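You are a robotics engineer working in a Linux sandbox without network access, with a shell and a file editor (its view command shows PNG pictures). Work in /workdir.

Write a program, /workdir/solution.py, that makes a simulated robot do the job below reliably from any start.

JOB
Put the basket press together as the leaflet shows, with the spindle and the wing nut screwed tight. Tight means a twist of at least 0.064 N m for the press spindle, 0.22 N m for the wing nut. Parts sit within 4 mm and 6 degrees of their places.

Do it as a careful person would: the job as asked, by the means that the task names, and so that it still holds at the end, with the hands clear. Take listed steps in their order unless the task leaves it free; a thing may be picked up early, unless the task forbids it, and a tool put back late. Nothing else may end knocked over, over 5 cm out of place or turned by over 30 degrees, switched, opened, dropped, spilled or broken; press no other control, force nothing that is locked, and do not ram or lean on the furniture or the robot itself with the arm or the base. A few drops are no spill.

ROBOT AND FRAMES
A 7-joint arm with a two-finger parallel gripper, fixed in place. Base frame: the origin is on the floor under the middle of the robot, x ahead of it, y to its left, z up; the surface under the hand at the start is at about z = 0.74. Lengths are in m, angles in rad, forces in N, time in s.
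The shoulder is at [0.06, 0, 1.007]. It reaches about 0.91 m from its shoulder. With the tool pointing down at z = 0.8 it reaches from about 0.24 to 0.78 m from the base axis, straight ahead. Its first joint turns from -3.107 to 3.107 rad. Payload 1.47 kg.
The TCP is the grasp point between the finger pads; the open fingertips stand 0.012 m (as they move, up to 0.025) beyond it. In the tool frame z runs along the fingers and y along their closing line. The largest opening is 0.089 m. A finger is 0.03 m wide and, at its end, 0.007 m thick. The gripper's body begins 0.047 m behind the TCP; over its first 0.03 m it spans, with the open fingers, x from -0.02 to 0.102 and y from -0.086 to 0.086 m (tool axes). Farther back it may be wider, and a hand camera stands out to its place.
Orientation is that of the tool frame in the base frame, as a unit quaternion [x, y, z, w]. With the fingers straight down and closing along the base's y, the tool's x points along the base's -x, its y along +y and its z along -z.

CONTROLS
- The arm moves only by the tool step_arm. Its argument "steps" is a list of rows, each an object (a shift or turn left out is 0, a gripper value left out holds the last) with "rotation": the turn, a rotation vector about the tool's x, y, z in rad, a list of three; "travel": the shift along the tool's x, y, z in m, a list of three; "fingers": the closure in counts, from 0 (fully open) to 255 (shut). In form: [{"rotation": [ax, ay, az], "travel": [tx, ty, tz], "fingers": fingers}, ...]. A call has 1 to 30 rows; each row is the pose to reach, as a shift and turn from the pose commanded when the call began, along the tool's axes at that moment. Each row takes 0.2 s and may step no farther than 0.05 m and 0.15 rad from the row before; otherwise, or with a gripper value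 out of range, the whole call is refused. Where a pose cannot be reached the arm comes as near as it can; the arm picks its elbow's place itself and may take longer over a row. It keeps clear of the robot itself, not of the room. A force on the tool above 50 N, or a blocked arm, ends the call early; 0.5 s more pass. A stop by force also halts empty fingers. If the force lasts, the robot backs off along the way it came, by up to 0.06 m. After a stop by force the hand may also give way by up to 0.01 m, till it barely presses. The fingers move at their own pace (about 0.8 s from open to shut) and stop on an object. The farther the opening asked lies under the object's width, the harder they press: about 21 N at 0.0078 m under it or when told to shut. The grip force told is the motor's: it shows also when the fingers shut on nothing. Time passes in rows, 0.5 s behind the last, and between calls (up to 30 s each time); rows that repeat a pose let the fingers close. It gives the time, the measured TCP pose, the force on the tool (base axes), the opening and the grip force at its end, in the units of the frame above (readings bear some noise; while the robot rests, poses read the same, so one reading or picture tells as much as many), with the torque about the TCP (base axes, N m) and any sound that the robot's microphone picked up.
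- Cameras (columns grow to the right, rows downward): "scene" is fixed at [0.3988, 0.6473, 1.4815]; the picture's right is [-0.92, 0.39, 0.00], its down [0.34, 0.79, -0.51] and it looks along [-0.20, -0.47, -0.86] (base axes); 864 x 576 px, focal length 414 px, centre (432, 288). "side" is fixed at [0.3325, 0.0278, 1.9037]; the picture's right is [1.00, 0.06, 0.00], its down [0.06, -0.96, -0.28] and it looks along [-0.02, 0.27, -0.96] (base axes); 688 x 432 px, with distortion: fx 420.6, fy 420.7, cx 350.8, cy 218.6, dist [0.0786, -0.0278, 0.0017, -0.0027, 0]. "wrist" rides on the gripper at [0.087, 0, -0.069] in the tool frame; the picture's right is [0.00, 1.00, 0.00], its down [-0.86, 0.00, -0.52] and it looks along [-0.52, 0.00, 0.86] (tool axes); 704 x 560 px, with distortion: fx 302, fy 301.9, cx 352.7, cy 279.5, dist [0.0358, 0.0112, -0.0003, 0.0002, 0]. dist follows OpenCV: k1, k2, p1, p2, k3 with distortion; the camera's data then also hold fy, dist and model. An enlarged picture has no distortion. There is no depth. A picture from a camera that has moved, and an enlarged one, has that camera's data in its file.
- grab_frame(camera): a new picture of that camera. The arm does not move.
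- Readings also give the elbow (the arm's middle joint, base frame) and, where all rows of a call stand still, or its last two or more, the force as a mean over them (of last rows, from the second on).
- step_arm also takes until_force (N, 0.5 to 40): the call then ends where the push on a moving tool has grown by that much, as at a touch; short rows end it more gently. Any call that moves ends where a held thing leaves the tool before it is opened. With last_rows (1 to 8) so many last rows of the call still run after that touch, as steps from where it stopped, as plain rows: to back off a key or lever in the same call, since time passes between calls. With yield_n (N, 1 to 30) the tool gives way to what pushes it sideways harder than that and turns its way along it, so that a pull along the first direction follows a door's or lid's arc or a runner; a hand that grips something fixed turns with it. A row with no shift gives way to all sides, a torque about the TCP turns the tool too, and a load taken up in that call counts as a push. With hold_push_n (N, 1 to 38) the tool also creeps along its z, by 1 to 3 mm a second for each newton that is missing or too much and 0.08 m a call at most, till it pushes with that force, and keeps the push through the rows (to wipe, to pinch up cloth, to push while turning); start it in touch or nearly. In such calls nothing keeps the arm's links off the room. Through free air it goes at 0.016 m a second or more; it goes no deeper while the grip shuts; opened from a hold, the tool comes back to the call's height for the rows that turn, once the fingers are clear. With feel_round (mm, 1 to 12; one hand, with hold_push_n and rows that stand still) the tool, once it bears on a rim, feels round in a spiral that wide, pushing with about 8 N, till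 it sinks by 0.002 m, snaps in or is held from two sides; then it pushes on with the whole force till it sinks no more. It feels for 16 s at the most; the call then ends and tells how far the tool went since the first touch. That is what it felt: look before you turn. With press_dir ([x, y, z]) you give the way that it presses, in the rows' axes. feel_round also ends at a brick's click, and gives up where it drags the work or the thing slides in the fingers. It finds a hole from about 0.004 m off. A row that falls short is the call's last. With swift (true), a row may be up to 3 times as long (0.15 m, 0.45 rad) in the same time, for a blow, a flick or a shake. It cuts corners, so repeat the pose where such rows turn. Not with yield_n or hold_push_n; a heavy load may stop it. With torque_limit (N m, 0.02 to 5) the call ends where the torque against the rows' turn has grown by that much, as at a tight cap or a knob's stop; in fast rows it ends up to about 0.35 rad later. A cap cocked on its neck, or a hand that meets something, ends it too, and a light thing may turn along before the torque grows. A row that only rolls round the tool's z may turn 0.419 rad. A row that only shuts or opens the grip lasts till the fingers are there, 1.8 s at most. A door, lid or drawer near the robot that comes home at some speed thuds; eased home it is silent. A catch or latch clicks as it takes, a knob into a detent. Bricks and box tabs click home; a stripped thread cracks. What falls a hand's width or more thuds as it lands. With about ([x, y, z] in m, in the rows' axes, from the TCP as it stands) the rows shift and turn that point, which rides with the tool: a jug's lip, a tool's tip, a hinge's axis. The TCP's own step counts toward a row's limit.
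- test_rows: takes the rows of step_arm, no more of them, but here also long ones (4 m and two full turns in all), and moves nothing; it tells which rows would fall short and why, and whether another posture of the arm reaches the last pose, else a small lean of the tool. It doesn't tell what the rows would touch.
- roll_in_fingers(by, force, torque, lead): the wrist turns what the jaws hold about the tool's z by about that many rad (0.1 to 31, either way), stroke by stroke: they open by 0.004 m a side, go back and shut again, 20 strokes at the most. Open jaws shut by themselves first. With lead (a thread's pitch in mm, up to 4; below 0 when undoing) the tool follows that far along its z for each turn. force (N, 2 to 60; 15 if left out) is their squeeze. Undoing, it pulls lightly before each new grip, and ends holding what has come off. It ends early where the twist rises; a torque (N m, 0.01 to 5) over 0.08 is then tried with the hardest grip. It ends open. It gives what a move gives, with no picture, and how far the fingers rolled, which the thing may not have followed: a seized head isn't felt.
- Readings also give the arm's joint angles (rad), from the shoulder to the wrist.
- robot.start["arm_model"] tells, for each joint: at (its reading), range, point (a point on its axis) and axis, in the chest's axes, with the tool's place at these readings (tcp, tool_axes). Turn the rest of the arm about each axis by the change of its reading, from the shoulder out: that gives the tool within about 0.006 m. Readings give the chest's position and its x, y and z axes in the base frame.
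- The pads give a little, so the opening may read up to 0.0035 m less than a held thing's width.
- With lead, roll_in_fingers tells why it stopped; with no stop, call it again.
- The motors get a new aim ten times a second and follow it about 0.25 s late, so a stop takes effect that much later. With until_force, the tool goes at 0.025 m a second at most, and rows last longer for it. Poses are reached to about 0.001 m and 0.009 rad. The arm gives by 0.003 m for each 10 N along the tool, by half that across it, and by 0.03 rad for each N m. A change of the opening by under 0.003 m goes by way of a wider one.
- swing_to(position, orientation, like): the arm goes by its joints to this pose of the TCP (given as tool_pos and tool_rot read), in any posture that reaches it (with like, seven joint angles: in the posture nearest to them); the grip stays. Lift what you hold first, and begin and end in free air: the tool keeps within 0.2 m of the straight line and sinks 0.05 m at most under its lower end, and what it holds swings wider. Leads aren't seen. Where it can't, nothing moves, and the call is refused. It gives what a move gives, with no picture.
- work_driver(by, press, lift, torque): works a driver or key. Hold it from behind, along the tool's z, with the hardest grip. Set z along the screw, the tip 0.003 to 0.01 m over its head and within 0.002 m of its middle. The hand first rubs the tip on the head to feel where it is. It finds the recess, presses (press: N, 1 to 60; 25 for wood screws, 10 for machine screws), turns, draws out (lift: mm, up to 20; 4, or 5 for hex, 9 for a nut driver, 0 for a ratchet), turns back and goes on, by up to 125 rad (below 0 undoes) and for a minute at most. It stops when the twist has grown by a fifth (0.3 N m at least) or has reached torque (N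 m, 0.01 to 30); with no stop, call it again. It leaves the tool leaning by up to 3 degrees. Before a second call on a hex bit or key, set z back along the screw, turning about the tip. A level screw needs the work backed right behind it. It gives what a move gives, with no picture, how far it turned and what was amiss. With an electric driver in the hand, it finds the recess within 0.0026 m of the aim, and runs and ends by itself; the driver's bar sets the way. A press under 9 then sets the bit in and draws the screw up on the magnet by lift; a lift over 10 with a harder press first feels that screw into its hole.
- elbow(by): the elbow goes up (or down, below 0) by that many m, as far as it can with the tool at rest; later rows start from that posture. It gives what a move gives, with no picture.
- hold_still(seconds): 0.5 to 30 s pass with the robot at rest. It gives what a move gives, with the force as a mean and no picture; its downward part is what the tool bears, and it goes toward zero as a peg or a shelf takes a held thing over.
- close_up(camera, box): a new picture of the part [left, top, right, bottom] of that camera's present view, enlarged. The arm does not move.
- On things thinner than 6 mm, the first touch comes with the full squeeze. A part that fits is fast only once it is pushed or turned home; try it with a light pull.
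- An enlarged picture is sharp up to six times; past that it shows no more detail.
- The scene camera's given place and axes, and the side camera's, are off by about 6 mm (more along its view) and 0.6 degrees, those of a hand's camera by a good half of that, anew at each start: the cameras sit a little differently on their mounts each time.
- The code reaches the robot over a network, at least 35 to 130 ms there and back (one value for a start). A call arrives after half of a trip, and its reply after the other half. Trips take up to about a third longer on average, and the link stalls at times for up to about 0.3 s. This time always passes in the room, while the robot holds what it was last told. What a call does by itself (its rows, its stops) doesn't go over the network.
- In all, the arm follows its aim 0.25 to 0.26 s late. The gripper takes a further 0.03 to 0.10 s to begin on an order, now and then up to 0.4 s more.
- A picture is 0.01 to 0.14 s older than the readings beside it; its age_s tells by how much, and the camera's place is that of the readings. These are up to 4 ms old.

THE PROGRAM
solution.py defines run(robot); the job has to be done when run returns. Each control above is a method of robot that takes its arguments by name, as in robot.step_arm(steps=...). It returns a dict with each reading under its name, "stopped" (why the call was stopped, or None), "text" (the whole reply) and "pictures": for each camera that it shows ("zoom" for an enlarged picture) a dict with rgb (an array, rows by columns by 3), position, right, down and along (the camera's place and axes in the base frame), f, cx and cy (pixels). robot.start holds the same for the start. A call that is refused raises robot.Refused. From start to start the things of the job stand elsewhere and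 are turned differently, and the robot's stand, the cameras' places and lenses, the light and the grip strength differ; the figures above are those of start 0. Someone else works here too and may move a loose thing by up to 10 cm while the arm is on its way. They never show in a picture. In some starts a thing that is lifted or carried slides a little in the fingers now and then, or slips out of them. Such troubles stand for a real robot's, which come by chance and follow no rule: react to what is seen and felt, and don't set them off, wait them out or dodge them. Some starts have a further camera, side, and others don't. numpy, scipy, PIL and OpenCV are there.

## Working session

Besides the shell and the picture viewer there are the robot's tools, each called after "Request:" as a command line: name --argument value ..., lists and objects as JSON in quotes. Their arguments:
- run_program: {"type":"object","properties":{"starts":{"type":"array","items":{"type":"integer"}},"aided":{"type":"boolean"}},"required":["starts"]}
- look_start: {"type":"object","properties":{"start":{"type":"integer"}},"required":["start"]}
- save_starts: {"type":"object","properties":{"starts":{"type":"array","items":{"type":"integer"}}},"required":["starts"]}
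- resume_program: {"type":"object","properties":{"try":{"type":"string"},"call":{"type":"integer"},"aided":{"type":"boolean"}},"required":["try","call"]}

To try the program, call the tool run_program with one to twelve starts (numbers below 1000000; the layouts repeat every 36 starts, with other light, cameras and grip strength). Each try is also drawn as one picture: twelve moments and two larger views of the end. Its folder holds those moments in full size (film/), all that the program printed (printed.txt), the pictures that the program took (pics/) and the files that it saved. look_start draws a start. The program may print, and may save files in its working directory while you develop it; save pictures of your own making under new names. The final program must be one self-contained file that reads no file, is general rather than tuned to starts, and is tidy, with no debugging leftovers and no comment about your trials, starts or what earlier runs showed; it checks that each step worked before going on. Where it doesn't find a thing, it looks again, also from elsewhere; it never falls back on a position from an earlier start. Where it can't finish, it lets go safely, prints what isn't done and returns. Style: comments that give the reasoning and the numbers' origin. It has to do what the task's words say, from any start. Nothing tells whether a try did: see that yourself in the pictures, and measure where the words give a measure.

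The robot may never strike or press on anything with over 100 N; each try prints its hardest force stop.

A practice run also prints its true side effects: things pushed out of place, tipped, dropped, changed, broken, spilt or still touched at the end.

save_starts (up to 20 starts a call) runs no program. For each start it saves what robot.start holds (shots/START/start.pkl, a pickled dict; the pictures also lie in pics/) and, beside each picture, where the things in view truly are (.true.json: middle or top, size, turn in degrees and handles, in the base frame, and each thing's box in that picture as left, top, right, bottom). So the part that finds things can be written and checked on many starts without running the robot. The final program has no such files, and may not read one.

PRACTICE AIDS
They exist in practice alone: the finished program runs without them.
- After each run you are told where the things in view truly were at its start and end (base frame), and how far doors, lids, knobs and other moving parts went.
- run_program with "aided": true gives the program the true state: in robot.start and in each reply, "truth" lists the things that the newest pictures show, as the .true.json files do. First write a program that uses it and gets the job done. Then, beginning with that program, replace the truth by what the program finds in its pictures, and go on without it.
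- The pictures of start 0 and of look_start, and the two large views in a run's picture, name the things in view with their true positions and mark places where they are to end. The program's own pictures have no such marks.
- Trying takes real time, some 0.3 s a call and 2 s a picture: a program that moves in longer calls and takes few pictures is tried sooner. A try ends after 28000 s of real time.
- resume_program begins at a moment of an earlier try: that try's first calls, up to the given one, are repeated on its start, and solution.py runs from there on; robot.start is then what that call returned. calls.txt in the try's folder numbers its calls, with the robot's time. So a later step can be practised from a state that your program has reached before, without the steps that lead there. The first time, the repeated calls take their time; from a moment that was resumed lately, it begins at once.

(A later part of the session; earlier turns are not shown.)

```bash
cd /workdir; cat dev/src/50_arm.py dev/src/60_plan.py
```

```text
# ---------------------------------------------------------------------------
# Moving
# ---------------------------------------------------------------------------

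LEAST_SLACK = 0.008     # a fully stretched arm is clumsy
MOST_ROLL = 2.3         # of the hand against the arm: the last joint's 3.1 rad, less what the elbow's swing takes
MOST_LEAN = 1.1


class Mishap(Exception):
    """A step went wrong; it may be tried again."""


def eased(T, pivot):
    """T, or if the arm can't reach that, T leaning outward about pivot (tool frame) till it can."""
    frame = upright(apply(T, pivot), polar(T[:3, 3])[1])
    for _ in range(100):
        if slack(T) >= LEAST_SLACK:
            break
        T = nudged(T, np.r_[0, 0, 0, 0, -0.008, 0], frame)
    return T


def straight(A, B):
    """Poses close together on the straight way from A to B."""
    step = np.r_[(inverse(A) @ B)[:3, 3], rotvec(inverse(A) @ B)]
    count = int(max(length(step[:3]) / 0.001, length(step[3:]) / 0.01)) + 1
    return [nudged(A, step * k / count, A) for k in range(1, count + 1)]


def swung(corners, pitch):
    """Poses about pitch apart on the way through these corners that the arm's joints like best."""
    path = [corners[0]]
    for a, b in zip(*(map(to_joint_like, some) for some in (corners, corners[1:]))):
        count = int(max(length((b - a)[:3] * [1, max(a[0], b[0]), 1]), 0.25 * length((b - a)[3:])) / pitch) + 1
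        path += [from_joint_like(c) for c in np.linspace(a, b, count + 1)[1:]]
    return path


class Arm:
    def __init__(self, robot):
        self.robot = robot
        self.error = np.zeros(6)       # how the camera sits on its mount
        self.bias = np.zeros(3)        # of the pose readings against the camera's place, by which all is measured
        self.pivot = np.zeros(3)       # the foot of what is held, in the tool frame
        self.read(robot.start)

    def read(self, reply):
        self.reply, self.width = reply, reply['gripper_width']
        self.told = pose(reply['tool_pos'], Rotation.from_quat(reply['tool_rot']).as_matrix())

    def call(self, control, **arguments):
        """Use a control that gives readings. Tells why the call was stopped, if it was."""
        try:
            self.read(getattr(self.robot, control)(**arguments))
        except self.robot.Refused as refusal:
            raise Mishap(str(refusal)) from refusal
        return self.reply.get('stopped')

    @property
    def pose(self):
        return shifted(self.told, self.bias)

    def step(self, rows, **how):
        """Rows as poses in the tool frame."""
        steps = [dict(travel=row[:3, 3].tolist(), rotation=rotvec(row).tolist()) for row in rows]
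        return self.call('step_arm', steps=steps, **how)

    def follow(self, path, pace=0.045, **how):
        """Go along a path of close poses, in rows as long as pace and the robot allow."""
        while path:
            path, rows = straight(self.pose, path[0]) + path[1:], [self.pose]
            while path and len(rows) <= 30:
                T = path.pop(0)
                if not path or not close(rows[-1], path[0], pace, 0.135):
                    rows.append(T)
            if self.step([inverse(rows[0]) @ T for T in rows[1:]], **how):
                return self.reply['stopped']
            if not close(rows[-1], self.pose, 0.015, 0.08):
                return 'the arm fell short'
        return None

    def line(self, *corners, pace=0.02, **how):
        path = [T for A, B in zip((self.pose, *corners), corners) for T in straight(A, B)]
        return self.follow([eased(T, self.pivot) for T in path], pace, **how)

    def lift(self, by, **how):
        return self.line(shifted(self.pose, by * UP), **how)

    def settle(self, T):
        """A move ends 1 to 3 mm off; go after what is left."""
        for _ in range(3):
            left = inverse(self.pose) @ eased(T, self.pivot)
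            if length(apply(left, self.pivot) - self.pivot) < 0.0005 and length(rotvec(left)) < 0.006:
                break
            self.line(T)

    def roll(self, angle, lead=0.0, pace=0.41, **how):
        """Turn about the tool's own z, which may go 0.419 rad a row, and advance by lead for each turn."""
        angles = np.linspace(0, angle, int(abs(angle) / pace) + 2)[1:]
        return self.step([upright(lead * one / (2 * PI) * UP, one) for one in angles], **how)

    def unwind(self):
        """Turn the last joint back to the middle of its range."""
        return self.roll(-self.reply['joint angles'][6])

    def press(self, force, **how):
        """Push straight down with this force for a second."""
        return self.step([np.eye(4)] * 5, hold_push_n=force, press_dir=(-self.pose[2, :3]).tolist(), **how)

    def fingers(self, width):
        counts = int(round(255 * (1 - np.clip(width / OPEN, 0, 1))))
        self.call('step_arm', steps=[dict(fingers=counts)])

    def untangle(self, empty):
        """A wrist that is bent backward may come forward by half a turn of the forearm, and then meets its stop.

        So an empty hand is brought back to the usual posture by the joints, high above everything; a hand
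        that holds something only when it has come to that.
        """
        joints = self.reply['joint angles']
        if (any if empty else all)([abs(joints[4]) > PI / 2, joints[5] < 0.2]):
            self.lift(max(0.01, 1.17 - self.pose[2, 3]))
            heading = polar(self.pose[:3, 3])[1]
            T = hand_pose(cartesian(0.5, heading, 1.2), heading)
            log('swing from', np.array(joints), np.array(self.reply['joint angles']))  #dev
            self.call('swing_to', position=T[:3, 3].tolist(), orientation=Rotation.from_matrix(T[:3, :3]).as_quat().tolist(),
                      like=[heading, 0, 0, 1.6, 0, 1.6, 0])
            log('swung to', np.array(self.reply['joint angles']), self.reply['stopped'])  #dev

    def raise_elbow(self):
        """The arm lets its elbow drift aside, which uses up the wrist's roll and brings the forearm low."""
        if forearm_line(self.pose)[-1, 2] - self.reply['elbow'][2] > 0.025:
            self.call('elbow', by=0.3)

    def look(self, points=None):
        """A picture of the wrist camera, enlarged round these points, or whole."""
        low, high = np.zeros(2), np.array(PICTURE, float)
        if points is not None:
            local = apply(inverse(self.pose @ MOUNT), points)
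            pixels = np.clip(local[:, :2] / np.maximum(local[:, 2:], 0.02) * FOCUS + high / 2, low, high)
            size = high * np.clip(((np.ptp(pixels, axis=0) + 60) / high).max(), 0.4, 1)
            low = np.clip((pixels.min(0) + pixels.max(0) - size) / 2, 0, high - size)
            high = low + size
        reply = self.robot.close_up(camera='wrist', box=[int(edge) for edge in (*low, *high)])
        view = View(reply['pictures']['zoom'], self.width, self.error)
        self.bias = view.tool[:3, 3] - self.told[:3, 3]
        return view


# ---------------------------------------------------------------------------
# Choosing grips and ways
# ---------------------------------------------------------------------------

# seat: the tool in the part's frame; width: of the part there; opening: of the jaws beforehand;
# skew: by so much the part will turn as the jaws close; cost: how much worse it is than the part's best grips.
Grip = collections.namedtuple('Grip', 'seat width opening skew cost', defaults=[0.0, 0.0])
# seat: the part in the frame of base (None: the table); depth: from so far above its seat something guides it;
# short: it may be let go so far above its seat, and slides down the rest.
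Goal = collections.namedtuple('Goal', 'base seat depth short', defaults=[0.0, 0.0])

LET_GO = 0.007      # by so much the jaws open to let go: more than the pads' give, less than the staves' spacing

ALL_ROUND = np.arange(24) * PI / 12
TILTS = np.radians([0, 4, 8, 14, 20, 28, 36, 44, 52, 60])


def grips_at(xy, yaws, width, floor, tilts=(*TILTS, *-TILTS[1:6]), play=0.009, cost=0.0):
    """Grips with the pads on the part at xy, and the fingers' lowest corner at floor above its underside.

    The pads are set by a point 11 mm behind the fingertips, so that a leaning hand too has the part
    well within them. play is the room on each side before they close.
    """
    grips = []
    for yaw, tilt in itertools.product(yaws, tilts):
        T = hand_pose((*xy, floor + 0.011 * np.cos(tilt) + 0.015 * abs(np.sin(tilt))), yaw, tilt)
        grips.append(Grip(T @ pose((0.011 - fingertip(width)) * UP), width, width + 2 * play, cost=cost))
    return grips


def wall_grips(radius, width, floor):
    """Grips across a round wall; its curve adds to the width that flat pads meet."""
    return [grip for angle in ALL_ROUND for grip in grips_at(
        radius * level(angle)[:2], [angle - PI / 2, angle + PI / 2], width + 0.015 ** 2 / (2 * radius), floor)]


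# Each part is taken as low as the fingers may go, both where it stands and where it belongs.
GRIPS = {
    DISC: grips_at((0, 0), ALL_ROUND, 0.028, 0.005),
    # Low down, the fingers' links pass a neighbour only if they are set off from it; between two they must stay above.
    STAVE: [grip for x, floor, cost in ((0.004, 0.048, 0), (-0.004, 0.048, 0), (0, 0.069, 0.4))
            for grip in grips_at((x, 0), [0, PI], 0.012, floor, cost=cost)],
    # By an ear; with the ring behind the fingers, the camera sees little of it.
    HOOP: [grip for ear, yaw, cost in ((-1, 0, 0), (1, PI, 0), (-1, PI, 0.5), (1, 0, 0.5))
           for grip in grips_at((ear * 0.0865, 0), [yaw], 0.014, 0.002, cost=cost)],
    FOLLOWER: grips_at((0, 0), ALL_ROUND, 0.042, 0.054),
    SPINDLE: grips_at((0, 0), ALL_ROUND, 0.016, 0.14),
    BLOCK: grips_at((0, 0), ALL_ROUND, 0.052, 0.003),
    WASHER: grips_at((0, 0), ALL_ROUND, 0.038, 0.002),
    NUT: grips_at((0, 0), [0, PI], 0.030, 0.005),
}
# Good enough to bring a far part nearer, though not to fit it.
FETCHING = {
    HOOP: wall_grips(0.0667, 0.003, 0.002),
    NUT: [grip._replace(opening=OPEN, skew=skew, cost=0.1 * abs(skew))
          for grip in GRIPS[NUT] for skew in (-0.9, -0.6, -0.3, 0.3, 0.6, 0.9)],
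}


def pose_of(goal):
    return goal.seat if goal.base is None else goal.base.pose @ goal.seat


def strain(T, rise):
    """How ill it suits the arm to work at T and up to rise above it; infinite if it can't."""
    lean, roll = PI - lean_of(T), abs(roll_of(T))
    spare = min(slack(T), slack(shifted(T, rise * UP)))
    if spare < LEAST_SLACK or roll > MOST_ROLL or lean > MOST_LEAN or polar(wrist_of(T))[0] < 0.12:
        return np.inf
    return lean + 0.03 * roll ** 2 + 0.1 * ramp(-spare, -0.025, -LEAST_SLACK)


def clearances(bench, kit, hand, T):
    """How far the hand at T and the forearm keep from the kit, and from other things."""
    hand, forearm = hand.at(T), forearm_line(T)
    return (min(kit.gap(hand), kit.distance(forearm).min() - 0.06, forearm[:, 2].min() - TABLE - 0.055),
            min(bench.room_at(hand.skin).min(), bench.room_at(forearm).min() - 0.06))


def way_to(bench, kit, hand, pivot, start, end):
    """Corners of a way up, across and down: the lowest on which all keeps well clear, if need be nearer the robot."""
    best, most = None, -np.inf
    lowest = max(start[2, 3], end[2, 3])
    # No way can keep farther from other things than its ends do.
    allowed = np.array([0, max(0, 0.035 - min(clearances(bench, kit, hand, T)[1] for T in (start, end)))])
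    for top, inward in itertools.product(lowest + np.arange(0, max(0.01, 1.2 - lowest), 0.025), (0, 0.06, 0.13)):
        a, b = (to_joint_like(shifted(T, (top - T[2, 3]) * UP)) for T in (start, end))
        corners = [a + share * (b - a) for share in (0, 0.15, 0.85, 1)]
        for corner in corners[1:3]:
            corner[0] = min(corner[0], max(0.4, corner[0] - inward))
        corners = [from_joint_like(corner) for corner in corners]
        clear = np.inf
        for T in swung(corners, 0.025):
            T = eased(T, pivot)
            clear = min(clear, *(allowed + clearances(bench, kit, hand, T)), apply(T, hand.skin)[:, 2].min() - TABLE)
            if clear < most + 0.003:
                break
        else:
            best, most = corners, clear
        if most > 0.018:
            break
    return [start, *best, end]


def free_spots(bench, thing, keep_off=None):
    """Goals on bare table, as far from all else and as easy to reach as may be."""
    kit, body = bench.solids(thing), 0.7 * thing.shape.radius      # ears and wings can be turned to where there is room
    cells = np.stack(np.meshgrid(MAP_X[::5], MAP_Y[::5], [TABLE], indexing='ij'), -1)[bench.table > body + 0.025, 0]
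    reach = length(cells[:, :2] - SHOULDER[:2])
    room = np.minimum(kit.distance(cells + 0.01 * UP), bench.room_at(cells)) - body
    score = np.minimum(room, 0.1) - 0.5 * np.maximum(reach - 0.6, 0)
    usable = (reach > 0.33) & (reach < 0.74) & (room > 0.012)
    if keep_off:
        usable &= length(cells - keep_off.pose[:3, 3]) > 0.25       # so far back even a leaning hand passes above
    spots = []
    while len(spots) < 6 and usable.any():
        spots.append(cells[np.where(usable, score, -np.inf).argmax()])
        usable &= length(cells - spots[-1]) > 0.05
    seats = [upright(spot, yaw) for spot in spots for yaw in ALL_ROUND[::2]]
    return [Goal(None, seat) for seat in seats if kit.gap(thing.shape.solids.at(seat)) > 0.008]


class Plan:
    """Chooses how to move a part, as things stand or as if some were not there."""

    def __init__(self, bench, thing, *absent):
        self.bench, self.thing, self.kit = bench, thing, bench.solids(thing, *absent)
        self.known = {}

    def once(self, function, T, *more):
        key = (function, np.round(T, 4).tobytes(), *more)
            self.known[key] = function(T, *more)

    def crowding(self, T, width):
        """How tight it is for the hand to come down to T; infinite if it would touch the kit or the table.

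        Other things are known only roughly, so they make a pose dear but never rule it out.
        """
        if HAND.at(T).skin[:, 2].min() < TABLE + 0.008:
            return np.inf
        hand = HAND + finger_solids(round(width, 3))
        gap, room = np.min([clearances(self.bench, self.kit, hand, shifted(T, rise * UP))
                            for rise in (0, 0.015, 0.04, 0.08)], 0)
        return np.inf if gap < 0.001 else 0.6 * ramp(-gap, -0.012, 0) ** 2 + 3 * ramp(-room, -0.03, 0.03) ** 2

    def best(self, start, grips, goals, suits=lambda goal: True):
        """The grip and the goal that suit the arm best, or None if none will do. Without a start, the part is held."""
        options, places = [], [shifted(pose_of(goal), goal.short * UP) for goal in goals]
        for grip in grips:
            take = start and pose_of(start) @ spin(grip.skew) @ grip.seat
            first = strain(take, start.depth) + grip.cost if start else 0
            if first < np.inf:
                options += [(first + self.once(strain, place @ grip.seat, goal.depth - goal.short), grip, take, k)
                            for k, (goal, place) in enumerate(zip(goals, places))]
        best, least, suited = None, np.inf, functools.lru_cache(None)(lambda k: suits(goals[k]))
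        for cost, grip, take, k in sorted(options, key=lambda option: option[0]):
            if cost >= least:
                break
            if start:
                cost += self.once(self.crowding, take, grip.opening)
            if cost < least:
                cost += self.once(self.crowding, places[k] @ grip.seat, grip.width + LET_GO)
            if cost < least and suited(k):
                best, least = (grip, goals[k]), cost
        return best

    def stopovers(self):
        """Places where the part can be set down, to take it anew."""
        bench, shape = self.bench, self.thing.shape
        if shape is SPINDLE:
            return [Goal(bench.stand, upright(STAND_FLOOR * UP, yaw), STAND_TOP - STAND_FLOOR) for yaw in ALL_ROUND]
        if shape is not STAVE:
            return free_spots(bench, self.thing)
        holes = [upright((*hole, RACK_FLOOR), yaw) for hole in RACK_HOLES for yaw in (0, PI)]
        return [Goal(bench.rack, hole, RACK_TOP - RACK_FLOOR) for hole in holes
                if all(apart(hole, other.seat) > 0.01 for other in bench.within(bench.rack))]

    def first_leg(self, goals):
        """A grip and one of these goals; or, where no grip serves both ends, a place on the way to change it."""
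        thing, grips = self.thing, GRIPS[self.thing.shape]
        start = Goal(thing.base, thing.seat, thing.depth)
        return self.best(start, grips, goals) or self.best(
            start, grips + FETCHING.get(thing.shape, []), self.stopovers(), lambda stop: self.best(stop, grips, goals))
```

```bash
cd /workdir; cat dev/src/70_job.py
```

```text
# ---------------------------------------------------------------------------
# Handling a part
# ---------------------------------------------------------------------------

SAG = 0.015        # room under a carried part, should it slide in the fingers


class GiveUp(Exception):
    """The job can't be finished."""


def expect(stopped):
    if stopped:
        raise Mishap(stopped.split(';')[0])


def believed(T, support, expected):
    """Whether a fit is to be believed. Of a thing that is just where it was expected, less need show."""
    return support > SURE or support > 0.7 * SURE and close(T, expected, 0.002, 0.02)


class Worker:
    """The arm at the bench: it finds, takes, carries and sets down."""

    def __init__(self, robot):
        self.arm, self.bench = Arm(robot), Bench()
        self.held = self.grip = None
        self.spare = []                # where the held part was meant to go, if not to its place in the press
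        self.tries = 0                 # at setting the held part down

    # ----- getting about -----

    def travel(self, T):
        """Through free air to T."""
        arm, hand = self.arm, HAND + finger_solids(round(self.arm.width, 3))
        arm.untangle(empty=not self.held)
        if self.held:
            hand += self.held.shape.solids.at(self.held.seat) + self.held.shape.solids.at(
                inverse(arm.pose) @ shifted(self.held.pose, -SAG * UP))
        corners = [arm.pose, T]
        if self.bench.room is not None:
            corners = way_to(self.bench, self.bench.solids(*filter(None, [self.held])), hand, arm.pivot, arm.pose, T)
        log('way', round(max(T[2, 3] for T in corners), 3)) if self.held else None  #dev
        expect(arm.follow([eased(one, arm.pivot) for one in swung(corners, 0.004)]))

    def view_from(self, point, roll, tilt, distance):
        """A picture with this point in its middle."""
        bench, T = self.bench, hand_pose(point, polar(point)[1] + roll, tilt)
        for farther in np.arange(0, 0.2, 0.02):
            T = shifted(T, point - apply(T @ MOUNT, (distance + farther) * UP))
            if bench.room is None or min(clearances(bench, bench.solids(), HAND + finger_solids(OPEN), T)) > 0.02:
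                break
        self.travel(T)
        return self.arm.look(apply(pose(point), 0.1 * DRUM * [1.3, 1.3, 0.3]))

    def overview(self, distance, heading, z=1.24):
        """A picture straight down from high above everything."""
        self.travel(hand_pose(cartesian(distance, heading, z - 0.1), heading, 0.52))
        return self.arm.look()

    def look_at(self, *things):
        """A picture from where the hand is, enlarged round these things."""
        return self.arm.look(np.vstack([thing.shape.solids.at(thing.pose).skin for thing in things if thing]))

    # ----- keeping track -----

    def track(self, thing, view):
        """Bring the pose of a thing on the table up to date. Tells whether the view shows it."""
        T, support = self.bench.fit(thing, thing.pose, [view], 0.005)
        log('track', thing.name, support, 1000 * (T - thing.pose)[:2, 3], wrap(yaw_of(T) - yaw_of(thing.pose)))  #dev
        seen = believed(T, support, thing.pose)
        if seen:
            thing.put(T)
        return seen

    def search_for(self, thing):
        """Look for a thing that isn't where it was: from above that place, then from farther round."""
        distance, heading = polar(thing.pose[:3, 3])
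        views = []
        for nearer, aside in [(0, 0), (0.1, 0.3), (0.1, -0.3), (0.25, 0.7), (0.25, -0.7)]:
            views.append(self.overview(np.clip(distance - nearer, 0.35, 0.66), heading + aside))
            if self.bench.spot(thing, views[-2:]):
                log('found', thing.name, thing.pose[:3, 3])  #dev
                return True
        return False

    def find(self, thing):
        if not self.search_for(thing):
            raise GiveUp(f'the {thing.name} is nowhere to be seen')

    def in_hand(self, view):
        """Bring the seat of the held part up to date. Tells whether the view shows it."""
        thing = self.held
        T, support = self.bench.fit_held(thing, view, self.top_of(thing) - self.tips())
        d = inverse(view.tool) @ T @ inverse(thing.seat)  #dev
        log('in hand', thing.name, support, 1000 * d[:3, 3], np.degrees(rotvec(d)), 1000 * self.arm.width)  #dev
        seen = believed(T, support, view.tool @ thing.seat)
        if seen:
            thing.put(inverse(view.tool) @ T, self.arm)
            self.arm.pivot = thing.seat[:3, 3]
        return seen

    def measure(self, thing, views, turns=0.0):
        """Where these views show a part that was set down, and its support."""
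        self.track(thing.base or thing, views[-1])
        T, support = self.bench.fit_seated(thing, views, turns)
        log('measure', thing.name, support, 1000 * (T - thing.pose)[:3, 3], np.degrees(rotvec(T @ inverse(thing.pose))))  #dev
        return T, support

    def seated(self, thing):
        """Whether a part sits where it was put, by less than the task allows. If not, find out where it is."""
        views = []
        for roll in (None, 1.0, -1.0):
            middle = apply(thing.pose, thing.shape.height / 2 * UP)
            views.append(self.view_from(middle, roll, 0.1, 0.26) if roll else self.look_at(thing, thing.base))
            T, support = self.measure(thing, views[-2:])
            if support > SURE and close(T, thing.pose, 0.0035, 0.08):
                return True
            log('NOT SEATED')  #dev
        if support > SURE:
            thing.put(T if thing.base is None else inverse(thing.base.pose) @ T, thing.base, thing.depth)
            return False
        # It was felt to go home; so unless it shows elsewhere, it is there and hard to see.
        return not self.search_for(thing)

    # ----- taking -----

    def passing(self, thing, grip):
        """From how far above this grip the fingers pass the part's top."""
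        tips = finger_solids(round(grip.opening, 3)).at(spin(grip.skew) @ grip.seat).at(thing.pose).skin[:, 2].min()
        return thing.shape.solids.at(thing.pose).skin[:, 2].max() + 0.006 - tips

    def take(self, thing, grip):
        """Go to a part, see that it is still there, and grip it."""
        arm, whole, planned = self.arm, thing.base or thing, thing.pose
        T = planned @ spin(grip.skew) @ grip.seat
        arm.fingers(grip.opening)
        self.travel(shifted(T, max(0.07, self.passing(thing, grip) + 0.03) * UP))
        if not self.track(whole, arm.look()):
            self.find(whole)
        elif apart(planned, thing.pose) < 0.008:
            return self.grasp(thing, grip)
        raise Mishap(f'the {whole.name} has moved')

    def grasp(self, thing, grip):
        arm, T = self.arm, thing.pose @ spin(grip.skew) @ grip.seat
        expect(arm.line(shifted(T, self.passing(thing, grip) * UP), T, until_force=6))
        arm.settle(T)
        arm.fingers(grip.width - 0.012)        # 8 mm under the width gives the full squeeze
        log('gripped', 1000 * arm.width, 1000 * (arm.pose - T)[:3, 3], arm.reply['wrist_force'], arm.reply['grip_force'])  #dev
        if not -0.0035 < arm.width - grip.width < 0.002:
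            arm.fingers(grip.opening)
            raise Mishap(f'the fingers missed the {thing.name}')

    def pick(self, thing, grip, goal):
        arm, depth = self.arm, thing.depth
        log('take', thing.name, thing.pose[:3, 3], 'pick', to_joint_like(thing.pose @ spin(grip.skew) @ grip.seat), 'place', to_joint_like(pose_of(goal) @ grip.seat), goal.base and goal.base.name)  #dev
        self.take(thing, grip)
        seat = inverse(arm.pose) @ thing.pose @ spin(grip.skew)
        seat[1, 3] = inverse(grip.seat)[1, 3]          # the jaws have centred it
        thing.put(seat, arm)
        self.held, self.grip, self.tries, arm.pivot = thing, grip, 0, seat[:3, 3]
        self.spare = [goal] * (goal.base is not self.bench.pan)
        expect(arm.lift(depth + 0.012, pace=0.008))

    def pick_for(self, thing, goals):
        """Pick a part up for one of these goals; or, if other parts stand in the hand's way, one of those."""
        bench = self.bench
        loose = sorted((other for other in bench.things if other.base is None and other.shape in GRIPS
                        and other is not thing), key=lambda other: apart(other.pose, thing.pose))
        for count in range(len(loose[:3]) + 1):
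            leg = Plan(bench, thing, *loose[:count]).first_leg(goals)
            if leg and count:
                other = loose[count - 1]
                leg = Plan(bench, other).first_leg(free_spots(bench, other, keep_off=thing))
            if leg:
                return self.pick(other if count else thing, *leg)
        raise GiveUp(f"the {thing.name} stands where the hand can't take it")

    # ----- setting down -----

    def top_of(self, base):
        return max(thing.shape.solids.at(thing.pose).skin[:, 2].max() for thing in [base, *self.bench.within(base)])

    def tips(self):
        """The height of the fingers' lowest corner."""
        return finger_solids(round(self.arm.width, 3)).at(self.arm.pose).skin[:, 2].min()

    def hold_at(self, goal, rise):
        """The tool's pose that has the held part so far above its goal."""
        return shifted(pose_of(goal), rise * UP) @ inverse(self.held.seat)

    def goal_for(self, goals):
        """The best of these goals for the part as it sits in the fingers, or else a place to change the grip."""
        plan, grips = Plan(self.bench, self.held), [self.grip._replace(seat=inverse(self.held.seat), skew=0.0)]
        leg = (plan.best(None, grips, goals) or plan.best(None, grips, self.spare)
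               or plan.best(None, grips, plan.stopovers()))
        if not leg:
            raise GiveUp(f"the {self.held.name} sits in the fingers so that it can't be set down")
        return leg[1]

    def aim(self, goals):
        """Bring the held part over one of these goals, and see both in one picture."""
        for _ in range(5):
            goal = self.goal_for(goals)
            base, planned = goal.base, self.hold_at(goal, 0)
            top = TABLE + 0.02 if base is None else self.top_of(base)
            self.travel(self.hold_at(goal, top + 0.02 + SAG - pose_of(goal)[2, 3]))
            view = self.look_at(self.held, base)
            if not self.in_hand(view):
                raise Mishap(f"the {self.held.name} doesn't sit in the fingers as it was taken")
            if base and not self.track(base, view):
                self.find(base)
            elif close(planned, self.hold_at(goal, 0), 0.006, 0.05):
                return goal
        raise Mishap(f"the {self.held.name} and its place don't keep still")

    def above(self, goal):
        """How far the held part is above the height at which it may be let go."""
        return self.held.pose[2, 3] - pose_of(goal)[2, 3] - goal.short

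    def lower(self, goal, feel):
        """Set the held part into its seat; with feel, it is moved about on the rim till it sinks in."""
        arm = self.arm
        mouth = self.hold_at(goal, goal.depth + 0.004)
        expect(arm.line(mouth, until_force=6))
        arm.settle(mouth)
        mark('mouth', self, goal)  #dev
        # On till it bears, even if it has slid less in the fingers than it seemed to.
        slid = max(0, (self.hold_at(goal, 0) - pose_of(goal) @ self.grip.seat)[2, 3])
        stopped = arm.line(self.hold_at(goal, goal.short - 0.002 if goal.short else -0.004 - slid), pace=0.004, until_force=5)
        log('lowered', bool(stopped), 1000 * self.above(goal), 1000 * (self.held.pose - pose_of(goal))[:2, 3], arm.reply['wrist_force'])  #dev
        for _ in range(8):
            if self.dropped():
                raise Mishap(f'the {self.held.name} has left the fingers')
            left = self.above(goal)
            if left < 0.003 or goal.short and left < 0.02:
                return
            # It binds, as the hand is stiff and a little off. Let the hand give way sideways, or open the way by feel.
            arm.press(8, **(dict(feel_round=4) if feel else dict(yield_n=2)))
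            log('pushed', arm.reply['stopped'], 1000 * self.above(goal), 1000 * (self.held.pose - pose_of(goal))[:2, 3], arm.reply['wrist_force'])  #dev
            if left - self.above(goal) < 0.002:
                break
        # It may be down all the same, having slid in the fingers; and if it is well guided, it will go on by itself.
        self.in_hand(arm.look())
        if self.above(goal) > max(0.006, goal.depth - 0.045):
            raise Mishap(f"the {self.held.name} doesn't go down")

    def let_go(self, goal):
        self.arm.fingers(self.grip.width + LET_GO)
        self.held.put(goal.seat, goal.base, goal.depth)
        self.held, self.arm.pivot = None, np.zeros(3)

    def withdraw(self, thing, by=0.03):
        """Up, till the fingertips are so far above this thing."""
        expect(self.arm.lift(max(0.005, self.top_of(thing) + by - self.tips()), pace=0.012))

    def set_down(self, goals):
        """Put the held part in one of these goals, or else aside. Tells whether it is now in the press."""
        thing = self.held
        self.tries += 1
        goal = self.aim(goals if self.tries <= 3 else [])
        self.lower(goal, feel=self.tries == 3)
        left = max(0, self.above(goal))
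        self.let_go(goal)
        self.withdraw(thing, 0.03 + left)
        seated = self.seated(thing)
        self.arm.raise_elbow()
        return seated and goal.base is self.bench.pan

    def fit(self, thing, goals):
        """Bring a part to one of these goals, or at least a stage nearer. Tells whether it is there."""
        if not self.held:
            self.pick_for(thing, goals)
        return self.set_down(goals if self.held is thing else [])

    # ----- mishaps -----

    def dropped(self):
        """Whether the jaws have shut as far as they were told to, so that nothing is between them."""
        return self.held and self.arm.width < max(0, self.grip.width - 0.012) + 0.0015

    def recover(self):
        """After a mishap, get the hand clear and find out how things stand."""
        arm, lost = self.arm, self.dropped() and self.held
        mark('mishap', self)  #dev
        self.arm.robot.grab_frame(camera='scene')  #dev
        arm.look()  #dev
        if lost:
            lost.put(upright((*lost.pose[:2, 3], TABLE), yaw_of(lost.pose)))
            self.held, arm.pivot = None, np.zeros(3)
        elif not self.held and arm.reply['grip_force'] > 3:
            arm.fingers(arm.width + LET_GO)
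        arm.lift(0.03, pace=0.008)
        arm.raise_elbow()
        if lost:
            self.find(lost)

    def persist(self, name, step):
        """Repeat a step till it tells that it is done."""
        shaken = False
        for _ in range(14):
            try:
                if shaken:
                    self.recover()
                    shaken = False
                mark('step ' + name, self) if self.bench.room is not None else None  #dev
                if step():
                    return
            except Mishap as mishap:
                print(f'{name}: {mishap}')
                log('MISHAP', name, mishap, 1000 * self.arm.width, self.arm.pose[:3, 3], self.arm.reply['wrist_force'])  #dev
                shaken = True
        raise GiveUp(f'too many mishaps with {name}')

    def leave(self):
        """Put down what is held, in a free place if that can be done and else where the hand is, and get clear."""
        arm = self.arm
        for _ in range(2):
            with contextlib.suppress(GiveUp, Mishap):
                if self.held and not self.dropped():
                    self.set_down([])
        with contextlib.suppress(Mishap):
            if self.held and not self.dropped():
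                arm.lift(TABLE - arm.pose[2, 3], until_force=4)
            arm.fingers(arm.width + 2 * LET_GO)
            arm.lift(0.1, pace=0.012)
```

```bash
cd /workdir; cat dev/src/80_press.py; cat dev/devtail.py dev/build.py dev/lib.py dev/t11.py
```

```text
# ---------------------------------------------------------------------------
# The leaflet's steps. Each tells whether it is done, and is called again till it is.
# ---------------------------------------------------------------------------

HUB_TOP = FLOOR + DISC.height + FOLLOWER.height
SPINDLE_TOP = SPINDLE_HOME + SPINDLE_LENGTH
NUT_HOME = HUB_TOP + 2 * BLOCK.height + WASHER.height
# Some 40 to 50 % more than the task asks for, since a twist is read with a noise of 0.02 N m.
SPINDLE_TWIST, NUT_TWIST = 0.1, 0.31


class Job(Worker):
    def __init__(self, robot):
        super().__init__(robot)
        self.fitted = []               # the parts of the steps that are done

    def survey(self):
        arm, bench = self.arm, self.bench
        # The wrist may begin turned far round: unwind it high above the table.
        expect(arm.lift(max(0.01, 1.15 - arm.pose[2, 3])))
        expect(arm.unwind())
        arm.raise_elbow()

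        views, first = [], polar(arm.pose[:3, 3])[1]
        for heading in (first, 0.4, -0.4, 1.2, -1.2):
            views.append(self.overview(0.42, heading, 1.27))
            bench.tint = np.median(views[-1].image[:300, :, 1:], (0, 1))
            if bench.spot(bench.pan, views[-1:]):
                break
        else:
            raise GiveUp('the pan is nowhere to be seen')
        centre, heading = bench.pan.pose[:3, 3] + FLOOR * UP, polar(bench.pan.pose[:3, 3])[1]
        views += [self.overview(0.5, heading + 0.7), self.overview(0.56, heading), self.overview(0.58, heading - 0.55)]
        views += [self.view_from(centre, roll, 0.0, 0.46) for roll in (-1.6, 1.6)]
        self.calibrate(views)

        for distance, aside in [(0.4, -0.9), (0.4, 1.0), (0.68, 0.45), (0.68, -0.35), (0.3, 0.0), (None, None)]:
            missing = [thing for thing in bench.things if thing.base is None and not thing.known
                       and not bench.spot(thing, views)]
            if not missing:
                break
            if distance is None:
                raise GiveUp('not found: ' + ', '.join(thing.name for thing in missing))
            views.append(self.overview(distance, heading + aside))
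        bench.map_room(views)
        # Now that it is known where the hand may go, views from as near as the work will be.
        self.calibrate(views + [self.view_from(centre, roll, 0.3, 0.31) for roll in (2.2, 0.0)])
        return True

    def calibrate(self, views):
        self.bench.take_tint(views)
        error = self.bench.calibrate(views)
        if error is None:
            raise Mishap("the pictures of the pan don't agree")
        self.arm.error = error

    def draw_pan_near(self):
        """The parts go in from straight above, which the arm can do up to 0.635 m from its first axis.

        A pan that stands farther off is drawn in by its ring of sockets, with the fingers as a hook.
        """
        arm, bench, pan = self.arm, self.bench, self.bench.pan
        distance, heading = polar(pan.pose[:3, 3])
        if distance < 0.635:
            return True
        others = bench.solids(pan)
        aside = max((0, 0.2, -0.2, 0.4, -0.4), key=lambda aside: others.gap(
            PAN.solids.at(shifted(pan.pose, (0.625 - distance) / np.cos(aside) * level(heading + aside))), 0.015))
        opening, play = 0.03, 0.034            # fingers so far open meet the ring so far from its middle
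        back = -level(heading + aside)
        inside = hand_pose(apply(pan.pose, (FLOOR + 0.005 + fingertip(opening)) * UP), heading + aside)
        arm.fingers(opening)
        self.travel(shifted(inside, 0.1 * UP))
        if self.track(pan, arm.look()):
            expect(arm.line(inside, until_force=6))
            stopped = arm.line(shifted(inside, (play + (distance - 0.622) / np.cos(aside)) * back), pace=0.004, until_force=30)
            log('dragged', stopped, arm.reply['wrist_force'])  #dev
            pan.put(shifted(pan.pose, max(0, (arm.pose - inside)[:3, 3] @ back - play) * back))
            arm.line(shifted(arm.pose, -0.012 * back))
            self.withdraw(pan)
        self.find(pan)
        return False

    def stack(self, thing, z, top, short=0.0):
        """Put a round part on the press's axis, with its underside at z; from top on down it is guided."""
        return self.fit(thing, [Goal(self.bench.pan, upright(z * UP, yaw), top - z, short) for yaw in ALL_ROUND])

    def next_of(self, things):
        """Of these like parts, the one to go on with: that in the hand or in work, else the nearest."""
        left = [thing for thing in things if thing not in self.fitted]
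        return min(left, key=lambda thing: (thing is not self.held, thing.base is not self.bench.pan,
                                            polar(thing.pose[:3, 3])[0]))

    def fit_disc(self):
        return self.stack(self.bench.disc, FLOOR, SOCKET_TOP)

    def fit_stave(self):
        """From the far side round to the near one, so that only the last has to go in between two."""
        bench, stave = self.bench, self.next_of(self.bench.staves)
        sockets = [socket_pose(k) for k in range(12)
                   if all(apart(socket_pose(k), other.seat) > 0.01 for other in self.fitted)]
        socket = max(sockets, key=lambda seat: polar(apply(bench.pan.pose, seat[:3, 3]))[0])
        return self.fit(stave, [Goal(bench.pan, socket @ spin(yaw), SOCKET_TOP - FLOOR) for yaw in (0, PI)])

    def fit_hoop(self):
        """It rests on the staves' shoulders, with its ears square to the spout."""
        pan, hoop = self.bench.pan, self.bench.hoop
        goals = [Goal(pan, upright((FLOOR + STAVE_SHOULDER) * UP, yaw), STAVE_TOP - STAVE_SHOULDER)
                 for yaw in (PI / 2, -PI / 2)]
        for goal in goals:
            if hoop.base is pan and self.tries < 4 and abs(yaw_of(inverse(goal.seat) @ hoop.seat)) < 0.08:
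                return self.press_hoop(goal)
        return self.fit(hoop, goals)

    def press_hoop(self, goal):
        """The hoop has stuck on the tenons: press it down with the shut fingertips where it stands highest."""
        arm, hoop = self.arm, self.bench.hoop
        self.tries += 1
        top = max(apply(hoop.pose, circle(0.066, HOOP.height)[:, :3]), key=lambda point: point[2])
        T = hand_pose(top + fingertip(0) * UP, polar(top)[1])
        arm.fingers(0)
        self.travel(shifted(T, 0.02 * UP))
        arm.line(shifted(T, -0.025 * UP), pace=0.004, until_force=12)
        log('pressed', 1000 * (arm.pose - T)[2, 3], arm.reply['wrist_force'])  #dev
        hoop.put(goal.seat, goal.base, goal.depth)
        self.withdraw(hoop, 0.05)
        arm.fingers(OPEN)
        return self.seated(hoop)

    def fit_follower(self):
        return self.stack(self.bench.follower, FLOOR + DISC.height, FLOOR + STAVE_TOP)

    def fit_spindle(self):
        return self.stack(self.bench.spindle, SPINDLE_LOOSE, HUB_TOP)

    def screw_spindle(self):
        arm, pan, spindle = self.arm, self.bench.pan, self.bench.spindle
        here = Goal(pan, spindle.seat)
        leg = Plan(self.bench, spindle).best(here, grips_at((0, 0), ALL_ROUND, 0.016, 0.14, [0.0]), [here])
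        if not leg:
            raise GiveUp("the hand can't get at the spindle from straight above")
        self.take(spindle, leg[0])
        start = arm.pose[2, 3]
        arm.call('roll_in_fingers', by=31, force=15, torque=SPINDLE_TWIST, lead=1000 * PITCH)
        tight = 'torque asked' in arm.reply['text']
        log('rolled', 1000 * (arm.pose[2, 3] - start), arm.reply['text'].split('chest axes')[-1][50:].replace('\n', ' '), arm.reply['stopped'])  #dev
        sunk = max(SPINDLE_HOME, spindle.seat[2, 3] + arm.pose[2, 3] - start)
        spindle.put(pose((SPINDLE_HOME if tight else sunk) * UP), pan)
        self.withdraw(spindle)
        expect(arm.unwind())
        return self.seated(spindle) and tight

    def fit_lower_block(self):
        """The spindle's top would meet the palm, so this block slides down its last 16 mm by itself."""
        return self.stack(self.next_of(self.bench.blocks), HUB_TOP, SPINDLE_TOP, 0.016)

    def fit_upper_block(self):
        return self.stack(self.next_of(self.bench.blocks), HUB_TOP + BLOCK.height, SPINDLE_TOP)

    def fit_washer(self):
        return self.stack(self.bench.washer, HUB_TOP + 2 * BLOCK.height, SPINDLE_TOP)

    def fit_nut(self):
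        return self.stack(self.bench.nut, NUT_LOOSE, SPINDLE_TOP)

    def screw_nut(self):
        """By half turns, from a quarter turn to one side of the arm to as much to the other."""
        arm, pan, nut = self.arm, self.bench.pan, self.bench.nut
        grips = grips_at((0, 0), [0, PI], 0.030, 0.005, [0.0], play=0.01)
        snug = tight = False
        for _ in range(30):
            grip = min(grips, key=lambda grip: abs(wrap(roll_of(nut.pose @ grip.seat) - 0.9)))
            T = shifted(nut.pose @ grip.seat, (self.passing(nut, grip) + 0.004) * UP)
            if apart(T, arm.pose) > 0.005 or lean_of(arm.pose) < PI - 0.05:
                arm.fingers(grip.opening)
                self.travel(T)
            expect(arm.roll(roll_of(arm.pose) - roll_of(T)))
            T, support = self.measure(nut, [self.look_at(nut, pan)], turns=0.7)
            if support > SURE:
                nut.put(upright((T[2, 3] - TABLE) * UP, yaw_of(T) - yaw_of(pan.pose)), pan)
            if tight:
                return nut.seat[2, 3] < NUT_HOME + 0.003
            self.grasp(nut, grip)
            start = roll_of(arm.pose)
            if snug:
                tight = self.tighten(NUT_TWIST)
            else:
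                snug = bool(arm.roll(start + PI / 2, PITCH, pace=0.14, torque_limit=0.5 * NUT_TWIST))
            turned = start - roll_of(arm.pose)
            log('stroke', snug, tight, turned, 1000 * nut.seat[2, 3], arm.reply['wrist_force'], arm.reply['moment'], 1000 * arm.width)  #dev
            nut.put(shifted(nut.seat @ spin(-turned), -PITCH * turned / (2 * PI) * UP), pan)
            arm.fingers(grip.opening)
            self.withdraw(nut, 0.01)
        raise GiveUp("the wing nut doesn't come tight")

    def tighten(self, twist):
        """Turn on in small steps till the hand, at rest, holds this twist. Tells whether it came to that."""
        arm = self.arm
        while roll_of(arm.pose) > -PI / 2:
            expect(arm.roll(0.07, PITCH, pace=0.04))
            log('twist', roll_of(arm.pose), arm.reply['moment'], arm.reply['wrist_force'], 1000 * arm.width)  #dev
            if arm.reply['moment'][2] > twist:
                for _ in range(3): arm.call('hold_still', seconds=0.5); log('held', arm.reply['moment'])  #dev
                return True
        return False

    def inspect(self):
        """With the hand clear, see from two sides that all that shows of the press is still in place."""
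        bench = self.bench
        centre = apply(bench.pan.pose, HUB_TOP * UP)
        self.withdraw(bench.nut)
        self.arm.fingers(OPEN)
        views = [self.view_from(centre, roll, 0.0, 0.3) for roll in (1.2, -1.2)]
        self.track(bench.pan, views[-1])
        for thing in bench.within(bench.pan):
            T, support = bench.fit_seated(thing, views)
            log('end', thing.name, support, 1000 * (T - thing.pose)[:3, 3], np.degrees(rotvec(T @ inverse(thing.pose))))  #dev
        return True

    def steps(self):
        return [('finding the parts', self.survey), ('the pan', self.draw_pan_near), ('the drain disc', self.fit_disc),
                *[(f'stave {k + 1}', self.fit_stave) for k in range(12)], ('the hoop', self.fit_hoop),
                ('the follower', self.fit_follower), ('the spindle', self.fit_spindle),
                ('tightening the spindle', self.screw_spindle), ('the lower block', self.fit_lower_block),
                ('the upper block', self.fit_upper_block), ('the washer', self.fit_washer),
                ('the wing nut', self.fit_nut), ('tightening the wing nut', self.screw_nut),
                ('the last look', self.inspect)]

    def work(self):
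        steps = self.steps()
        try:
            while steps:
                self.done = len(self.steps()) - len(steps)  #dev
                if self.done < SKIP: steps.pop(0); continue  #dev
                self.persist(*steps[0])
                self.fitted = self.bench.within(self.bench.pan)
                steps.pop(0)
            print('The press is put together.')
        except GiveUp as reason:
            self.leave()
            print(f'Stopped: {reason}. Not done: ' + ', '.join(name for name, _ in steps) + '.')


def run(robot):
    robot = Counted(robot)  #dev
    job = Job(robot)  #dev
    if resumed(job): return  #dev
    return job.work()  #dev
    Job(robot).work()


import pickle, base64, zlib, time
np.set_printoptions(precision=3, suppress=True, linewidth=200)
CALLS = [RESUME_CALL]
import sys
LOG = sys.stdout if 'pics' in globals() else open('log.txt', 'w')
class Counted:
    def __init__(s, robot): s._r = robot; s.start = robot.start; s.Refused = robot.Refused; Counted.last = robot.start
    def __getattr__(s, name):
        def call(**kw):
            r = getattr(s._r, name)(**kw); CALLS[0] += 1
            if 'tool_pos' in r: Counted.last = r
            if 'fell short' in r['text'] or 'falls short' in r['text'] or 'ound' in r['text'].split('\n')[-1] or (r.get('stopped') and not ('until_force' in kw or 'torque_limit' in kw)): log('!!', name, [l for l in r['text'].split('\n') if not l.startswith(('t:', 'tool_', 'wrist_f', 'moment', 'grip', 'joint', 'elbow', 'chest'))])
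            return r
        return call
def log(*a):
    print(f'[{CALLS[0]} {Counted.last["t"]:.0f}]', *[f'{x:.2f}' if isinstance(x, (float, np.floating)) else np.round(x, 3 if np.abs(x).max() < 3.2 else 1) if isinstance(x, (np.ndarray,)) else x for x in a], flush=True, file=LOG)
def ref(job, t): return None if t is None else 'arm' if t is job.arm else job.bench.things.index(t)
def deref(job, i): return None if i is None else job.arm if i == 'arm' else job.bench.things[i]
def mark(name, job, goal=None):
    b = job.bench
    st = dict(things=[(t.seat, ref(job, t.base), t.depth) for t in b.things], fitted=[ref(job, t) for t in job.fitted], tint=b.tint, table=b.table.astype('f2'), room=np.minimum(b.room, .12).astype('f2'), error=job.arm.error, bias=job.arm.bias,
              pivot=job.arm.pivot, held=ref(job, job.held), grip=job.grip and tuple(job.grip), goal=goal and (ref(job, goal.base), *goal[1:]), extra={k: getattr(job, k) for k in EXTRA if hasattr(job, k)})
    open(f'state_{CALLS[0]}.z', 'wb').write(zlib.compress(pickle.dumps(st)))
    if name != 'mouth': log('==', name, 'q', np.array(Counted.last['joint angles']).round(1))
EXTRA = ['tries', 'done']
SKIP = 0
def load(job, blob):
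    st = pickle.loads(zlib.decompress(blob)); b = job.bench
    for t, (seat, base, *d) in zip(b.things, st['things']): t.put(seat, deref(job, base), *(d or [t.depth if t.base is deref(job, base) else 0]))
    job.fitted = [deref(job, i) for i in st['fitted']] if 'fitted' in st else b.within(b.pan)
    b.tint, b.table, b.room = st['tint'], st['table'].astype(float), st['room'].astype(float)
    job.arm.error, job.arm.bias, job.arm.pivot = st['error'], st['bias'], st['pivot']
    job.held = deref(job, st['held']); job.grip = st['grip'] and Grip(*st['grip'])
    for k, v in st['extra'].items(): setattr(job, k, v)
    return st['goal'] and Goal(deref(job, st['goal'][0]), *st['goal'][1:])
def resumed(job):
    goal = load(job, base64.b64decode(RESUME)) if RESUME else None
    global SKIP
    SKIP = getattr(job, 'done', 0)
    if 'experiment' in globals():
        experiment(job, goal); return True
"""build.py final | dev [RUN CALL] [x=experiment.py]"""
import sys,glob,base64,re
src=''.join(open(f).read() for f in sorted(glob.glob('/workdir/dev/src/*.py')))
a=[x for x in sys.argv[1:] if not x.startswith('x=')]; xs=[x[2:] for x in sys.argv if x.startswith('x=')]
if a[0]=='final': src=''.join(l for l in src.splitlines(True) if not l.rstrip().endswith('#dev'))
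else:
    blob=base64.b64encode(open(f'/workdir/runs/{a[1]}/state_{a[2]}.z','rb').read()).decode() if len(a)>1 else ''
    src+=f'\nRESUME={blob!r}\nRESUME_CALL={a[2] if len(a)>1 else 0}\n'+open('/workdir/dev/devtail.py').read()+''.join(open('/workdir/dev/'+x).read() for x in xs)
compile(src,'solution.py','exec'); open('/workdir/solution.py','w').write(src); print(len(src.splitlines()),'lines')
import glob
for _f in sorted(glob.glob('/workdir/dev/src/*.py')): exec(compile(open(_f).read(),_f,'exec'))
from io0 import pics
from truth import truth
from show import tile
import pickle,time
np.set_printoptions(precision=4,suppress=True,linewidth=200)
def overlay(pic,view,items,scale=1.5,others=None,hand=False):
    im=cv2.resize(pic['rgb'][:,:,::-1],None,fx=scale,fy=scale,interpolation=cv2.INTER_CUBIC)
    if hand:
        c,_=cv2.findContours(cv2.resize(view.mask(view.hand,0).astype('u1'),im.shape[1::-1]),cv2.RETR_LIST,cv2.CHAIN_APPROX_NONE); cv2.drawContours(im,c,-1,(255,255,0),1)
    for sh,T in items:
        e=seen_edges(sh,T,view,Solids() if others is None else others)
        if len(e):
            for u in (view.pixels(apply(T,e[:,:3]))+.5)*scale-.5: cv2.circle(im,tuple((u*16).round().astype(int)),18,(0,255,0),-1,16,4)
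    return im
def pk(d,n): return pickle.load(open(f'/workdir/runs/{d}/{n}.pkl','rb'))
RESUME='';RESUME_CALL=0
exec(open('/workdir/dev/devtail.py').read())
class Fake:
    def __init__(s,T=None):
        T=hand_pose((.4,0,1.15),0) if T is None else T
        s.start=dict(tool_pos=T[:3,3],tool_rot=Rotation.from_matrix(T[:3,:3]).as_quat(),gripper_width=.089,t=0)
Counted.last={'t':0}
def state(run,call):
    job=Job(Fake()); goal=load(job,open(f'/workdir/runs/{run}/state_{call}.z','rb').read()); return job,goal
def by_call(run):
    calls=[int(l.split()[0]) for l in open(f'/workdir/runs/{run}/calls.txt') if 'close_up' in l]
    fs=sorted(glob.glob(f'/workdir/runs/{run}/pics/*_zoom.png'),key=lambda f:int(f.split('/')[-1].split('_')[0]))
    return dict(zip(calls,fs))
def pic(f):
    import json
    j=json.load(open(f[:-3]+'json')); j={k:np.array(v) if isinstance(v,list) else v for k,v in j.items()}; j['rgb']=cv2.imread(f)[:,:,::-1].copy(); return j
def show(items,cols=3,sc=0.7):
    ims=[]
    for run,calls in items:
        m=by_call(run)
        for c in calls:
            im=cv2.imread(m[c]); cv2.putText(im,f'{run[4:]} {c}',(5,30),0,0.8,(0,255,255),2); ims.append(im)
    tile(ims,'/workdir/dev/a.jpg',cols,sc)
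def log(*a): pass
from lib import *
import sys,os
def dry(job,verbose=False):
    b=job.bench
    def pick(thing,grip,goal):
        A=thing.pose@spin(grip.skew)@grip.seat; B=pose_of(goal)@grip.seat; pl=Plan(b,thing)
        lean=np.degrees(PI-lean_of(A))
        if verbose or goal.base is not b.pan or lean>30: print(f'   {thing.name[:8]:8} r{polar(thing.pose[:3,3])[0]:.2f} lean {lean:.0f} skew {grip.skew} w{grip.width:.3f} roll {to_joint_like(A)[3]:.1f}>{to_joint_like(B)[3]:.1f} crowd {pl.crowding(A,grip.opening):.2f} {pl.crowding(B,grip.width+LET_GO):.2f} {"" if goal.base is b.pan else "FERRY "+str(np.round(polar(pose_of(goal)[:3,3]),2))} t {time.time()-job.t0:.1f}')
        thing.put(goal.seat,goal.base,goal.depth); job.last=goal
    def fit(thing,goals):
        job.t0=time.time(); job.pick_for(thing,goals); return job.last.base is b.pan
    job.pick=pick; job.fit=fit
    r,h=polar(b.pan.pose[:3,3])
    if r>.635: b.pan.put(shifted(b.pan.pose,(.625-r)*level(h)))
    for name,step in job.steps():
        if name.startswith('tightening the sp'): b.spindle.put(pose(SPINDLE_HOME*UP),b.pan)
        if not step.__name__.startswith('fit_'): continue
        if name.startswith('stave') and all(s in job.fitted for s in b.staves): continue
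        if name=='the drain disc' and b.disc in job.fitted: continue
        try:
            for _ in range(5):
                if step(): break
            else: print('  LOOP',name); return False
        except GiveUp as e: print('   GIVEUP',e, round(time.time()-job.t0,1)); return False
        job.fitted=b.within(b.pan)
    return True
def bench_job(s):
    tint,err,seats,room,table=pickle.load(open(f'/tmp/bench{s}.pkl','rb'))
    job=Job(Fake()); b=job.bench; b.room,b.table=room,table
    for t,seat in zip(b.things,seats): t.seat=seat
    return job
if __name__=='__main__':
    for a in sys.argv[1:]:
        print(a)
        dry(state(*a.split(':'))[0] if ':' in a else bench_job(int(a)))
```

```bash
cd /workdir; ls runs/020_start51 | head -50; tail -20 runs/020_start51/log.txt; cat runs/020_start51/printed.txt; cd dev; time python3 t11.py 020_start51:360
```

```text
calls.txt
film.png
log.txt
printed.txt
solution.py
state_105.z
state_109.z
state_124.z
state_128.z
state_141.z
state_145.z
state_159.z
state_163.z
state_175.z
state_179.z
state_18.z
state_194.z
state_198.z
state_213.z
state_217.z
state_229.z
state_233.z
state_245.z
state_249.z
state_26.z
state_263.z
state_267.z
state_279.z
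state_283.z
state_29.z
state_298.z
state_302.z
state_316.z
state_320.z
state_332.z
state_34.z
state_344.z
state_356.z
state_360.z
state_37.z
state_50.z
state_54.z
state_69.z
state_73.z
state_86.z
state_90.z
[332 656] track pan 0.69 [0.111 0.404] 0.00
[332 656] measure spindle 0.79 [-0.057 -0.121 -0.246] [-0.187  0.236 -0.001]
[332 656] == step tightening the spindle q [ 0.5  0.5  0.2  1.2 -0.1  1.4  0.1]
[335 658] track pan 0.62 [-0.198 -0.309] 0.00
[340 667] gripped 16.00 [ 0.056  0.606 -0.373] [-1.6, 1.3, 1.1] 28.10
[341 701] !! roll_in_fingers ['mean force: [-0.07, 0.1, -0.14]', 'fingers rolled: 6.423', 'strokes: 5', 'stopped: the twist at the wrist rose to the torque asked for']
[341 701] rolled -2.20 0]] fingers rolled: 6.423 strokes: 5 stopped: the twist at the wrist rose to the torque asked for the twist at the wrist rose to the torque asked for
[344 704] track pan 0.70 [0.303 0.153] 0.00
[344 704] measure spindle 0.69 [-0.206  0.17  -0.06 ] [-0.099  0.258  0.001]
[344 704] == step the lower block q [ 0.4  0.5  0.2  1.2 -0.1  1.4 -0. ]
[344 704] take block [0.613 0.173 0.74 ] pick [ 0.579  0.303  0.765 -0.565  0.     0.     0.   ] place [ 0.607  0.608  0.908 -0.083  0.     0.    -0.   ] pan
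[347 710] track block 0.91 [0.008 0.703] 0.00
[349 715] gripped 51.30 [-0.425  0.101  0.193] [0.3, 0.7, 0.0] 27.90
[350 716] way 1.03
[352 719] in hand block 0.71 [0.003 0.349 0.039] [ 0.033 -0.411  0.001] 51.30
[352 719] track pan 0.64 [-0.2   -0.073] -0.00
[357 729] lowered False -2.53 [ 0.308 -0.189] [-0.6, 0.4, -0.4]
[360 731] track pan 0.68 [0.132 0.057] -0.00
[360 731] measure block 0.76 [ 0.514 -0.442  0.235] [-0.128  0.088 -0.   ]
[360 731] == step the upper block q [ 0.4  0.5  0.2  1.4 -0.1  1.2  0.2]
the drain disc: the fingers missed the drain disc
the drain disc: the drain disc has moved
Stopped: the block stands where the hand can't take it. Not done: the upper block, the washer, the wing nut, tightening the wing nut, the last look.
020_start51:360Traceback (most recent call last):
  File "/workdir/dev/src/50_arm.py", line 57, in call
    self.read(getattr(self.robot, control)(**arguments))
              ~~~~~~~^^^^^^^^^^^^^^^^^^^^^
AttributeError: 'Fake' object has no attribute 'step_arm'

During handling of the above exception, another exception occurred:

Traceback (most recent call last):
  File "/workdir/dev/t11.py", line 35, in <module>
    dry(state(*a.split(':'))[0] if ':' in a else bench_job(int(a)))
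    ~~~^^^^^^^^^^^^^^^^^^^^^^^^^^^^^^^^^^^^^^^^^^^^^^^^^^^^^^^^^^^^
  File "/workdir/dev/t11.py", line 22, in dry
    if step(): break
       ~~~~^^
  File "/workdir/dev/src/80_press.py", line 114, in fit_hoop
    return self.press_hoop(goal)
           ~~~~~~~~~~~~~~~^^^^^^
  File "/workdir/dev/src/80_press.py", line 123, in press_hoop
    arm.fingers(0)
    ~~~~~~~~~~~^^^
  File "/workdir/dev/src/50_arm.py", line 115, in fingers
    self.call('step_arm', steps=[dict(fingers=counts)])
    ~~~~~~~~~^^^^^^^^^^^^^^^^^^^^^^^^^^^^^^^^^^^^^^^^^^
  File "/workdir/dev/src/50_arm.py", line 58, in call
    except self.robot.Refused as refusal:
           ^^^^^^^^^^^^^^^^^^
AttributeError: 'Fake' object has no attribute 'Refused'

real	0m0.756s
user	0m0.682s
sys	0m0.136s
```

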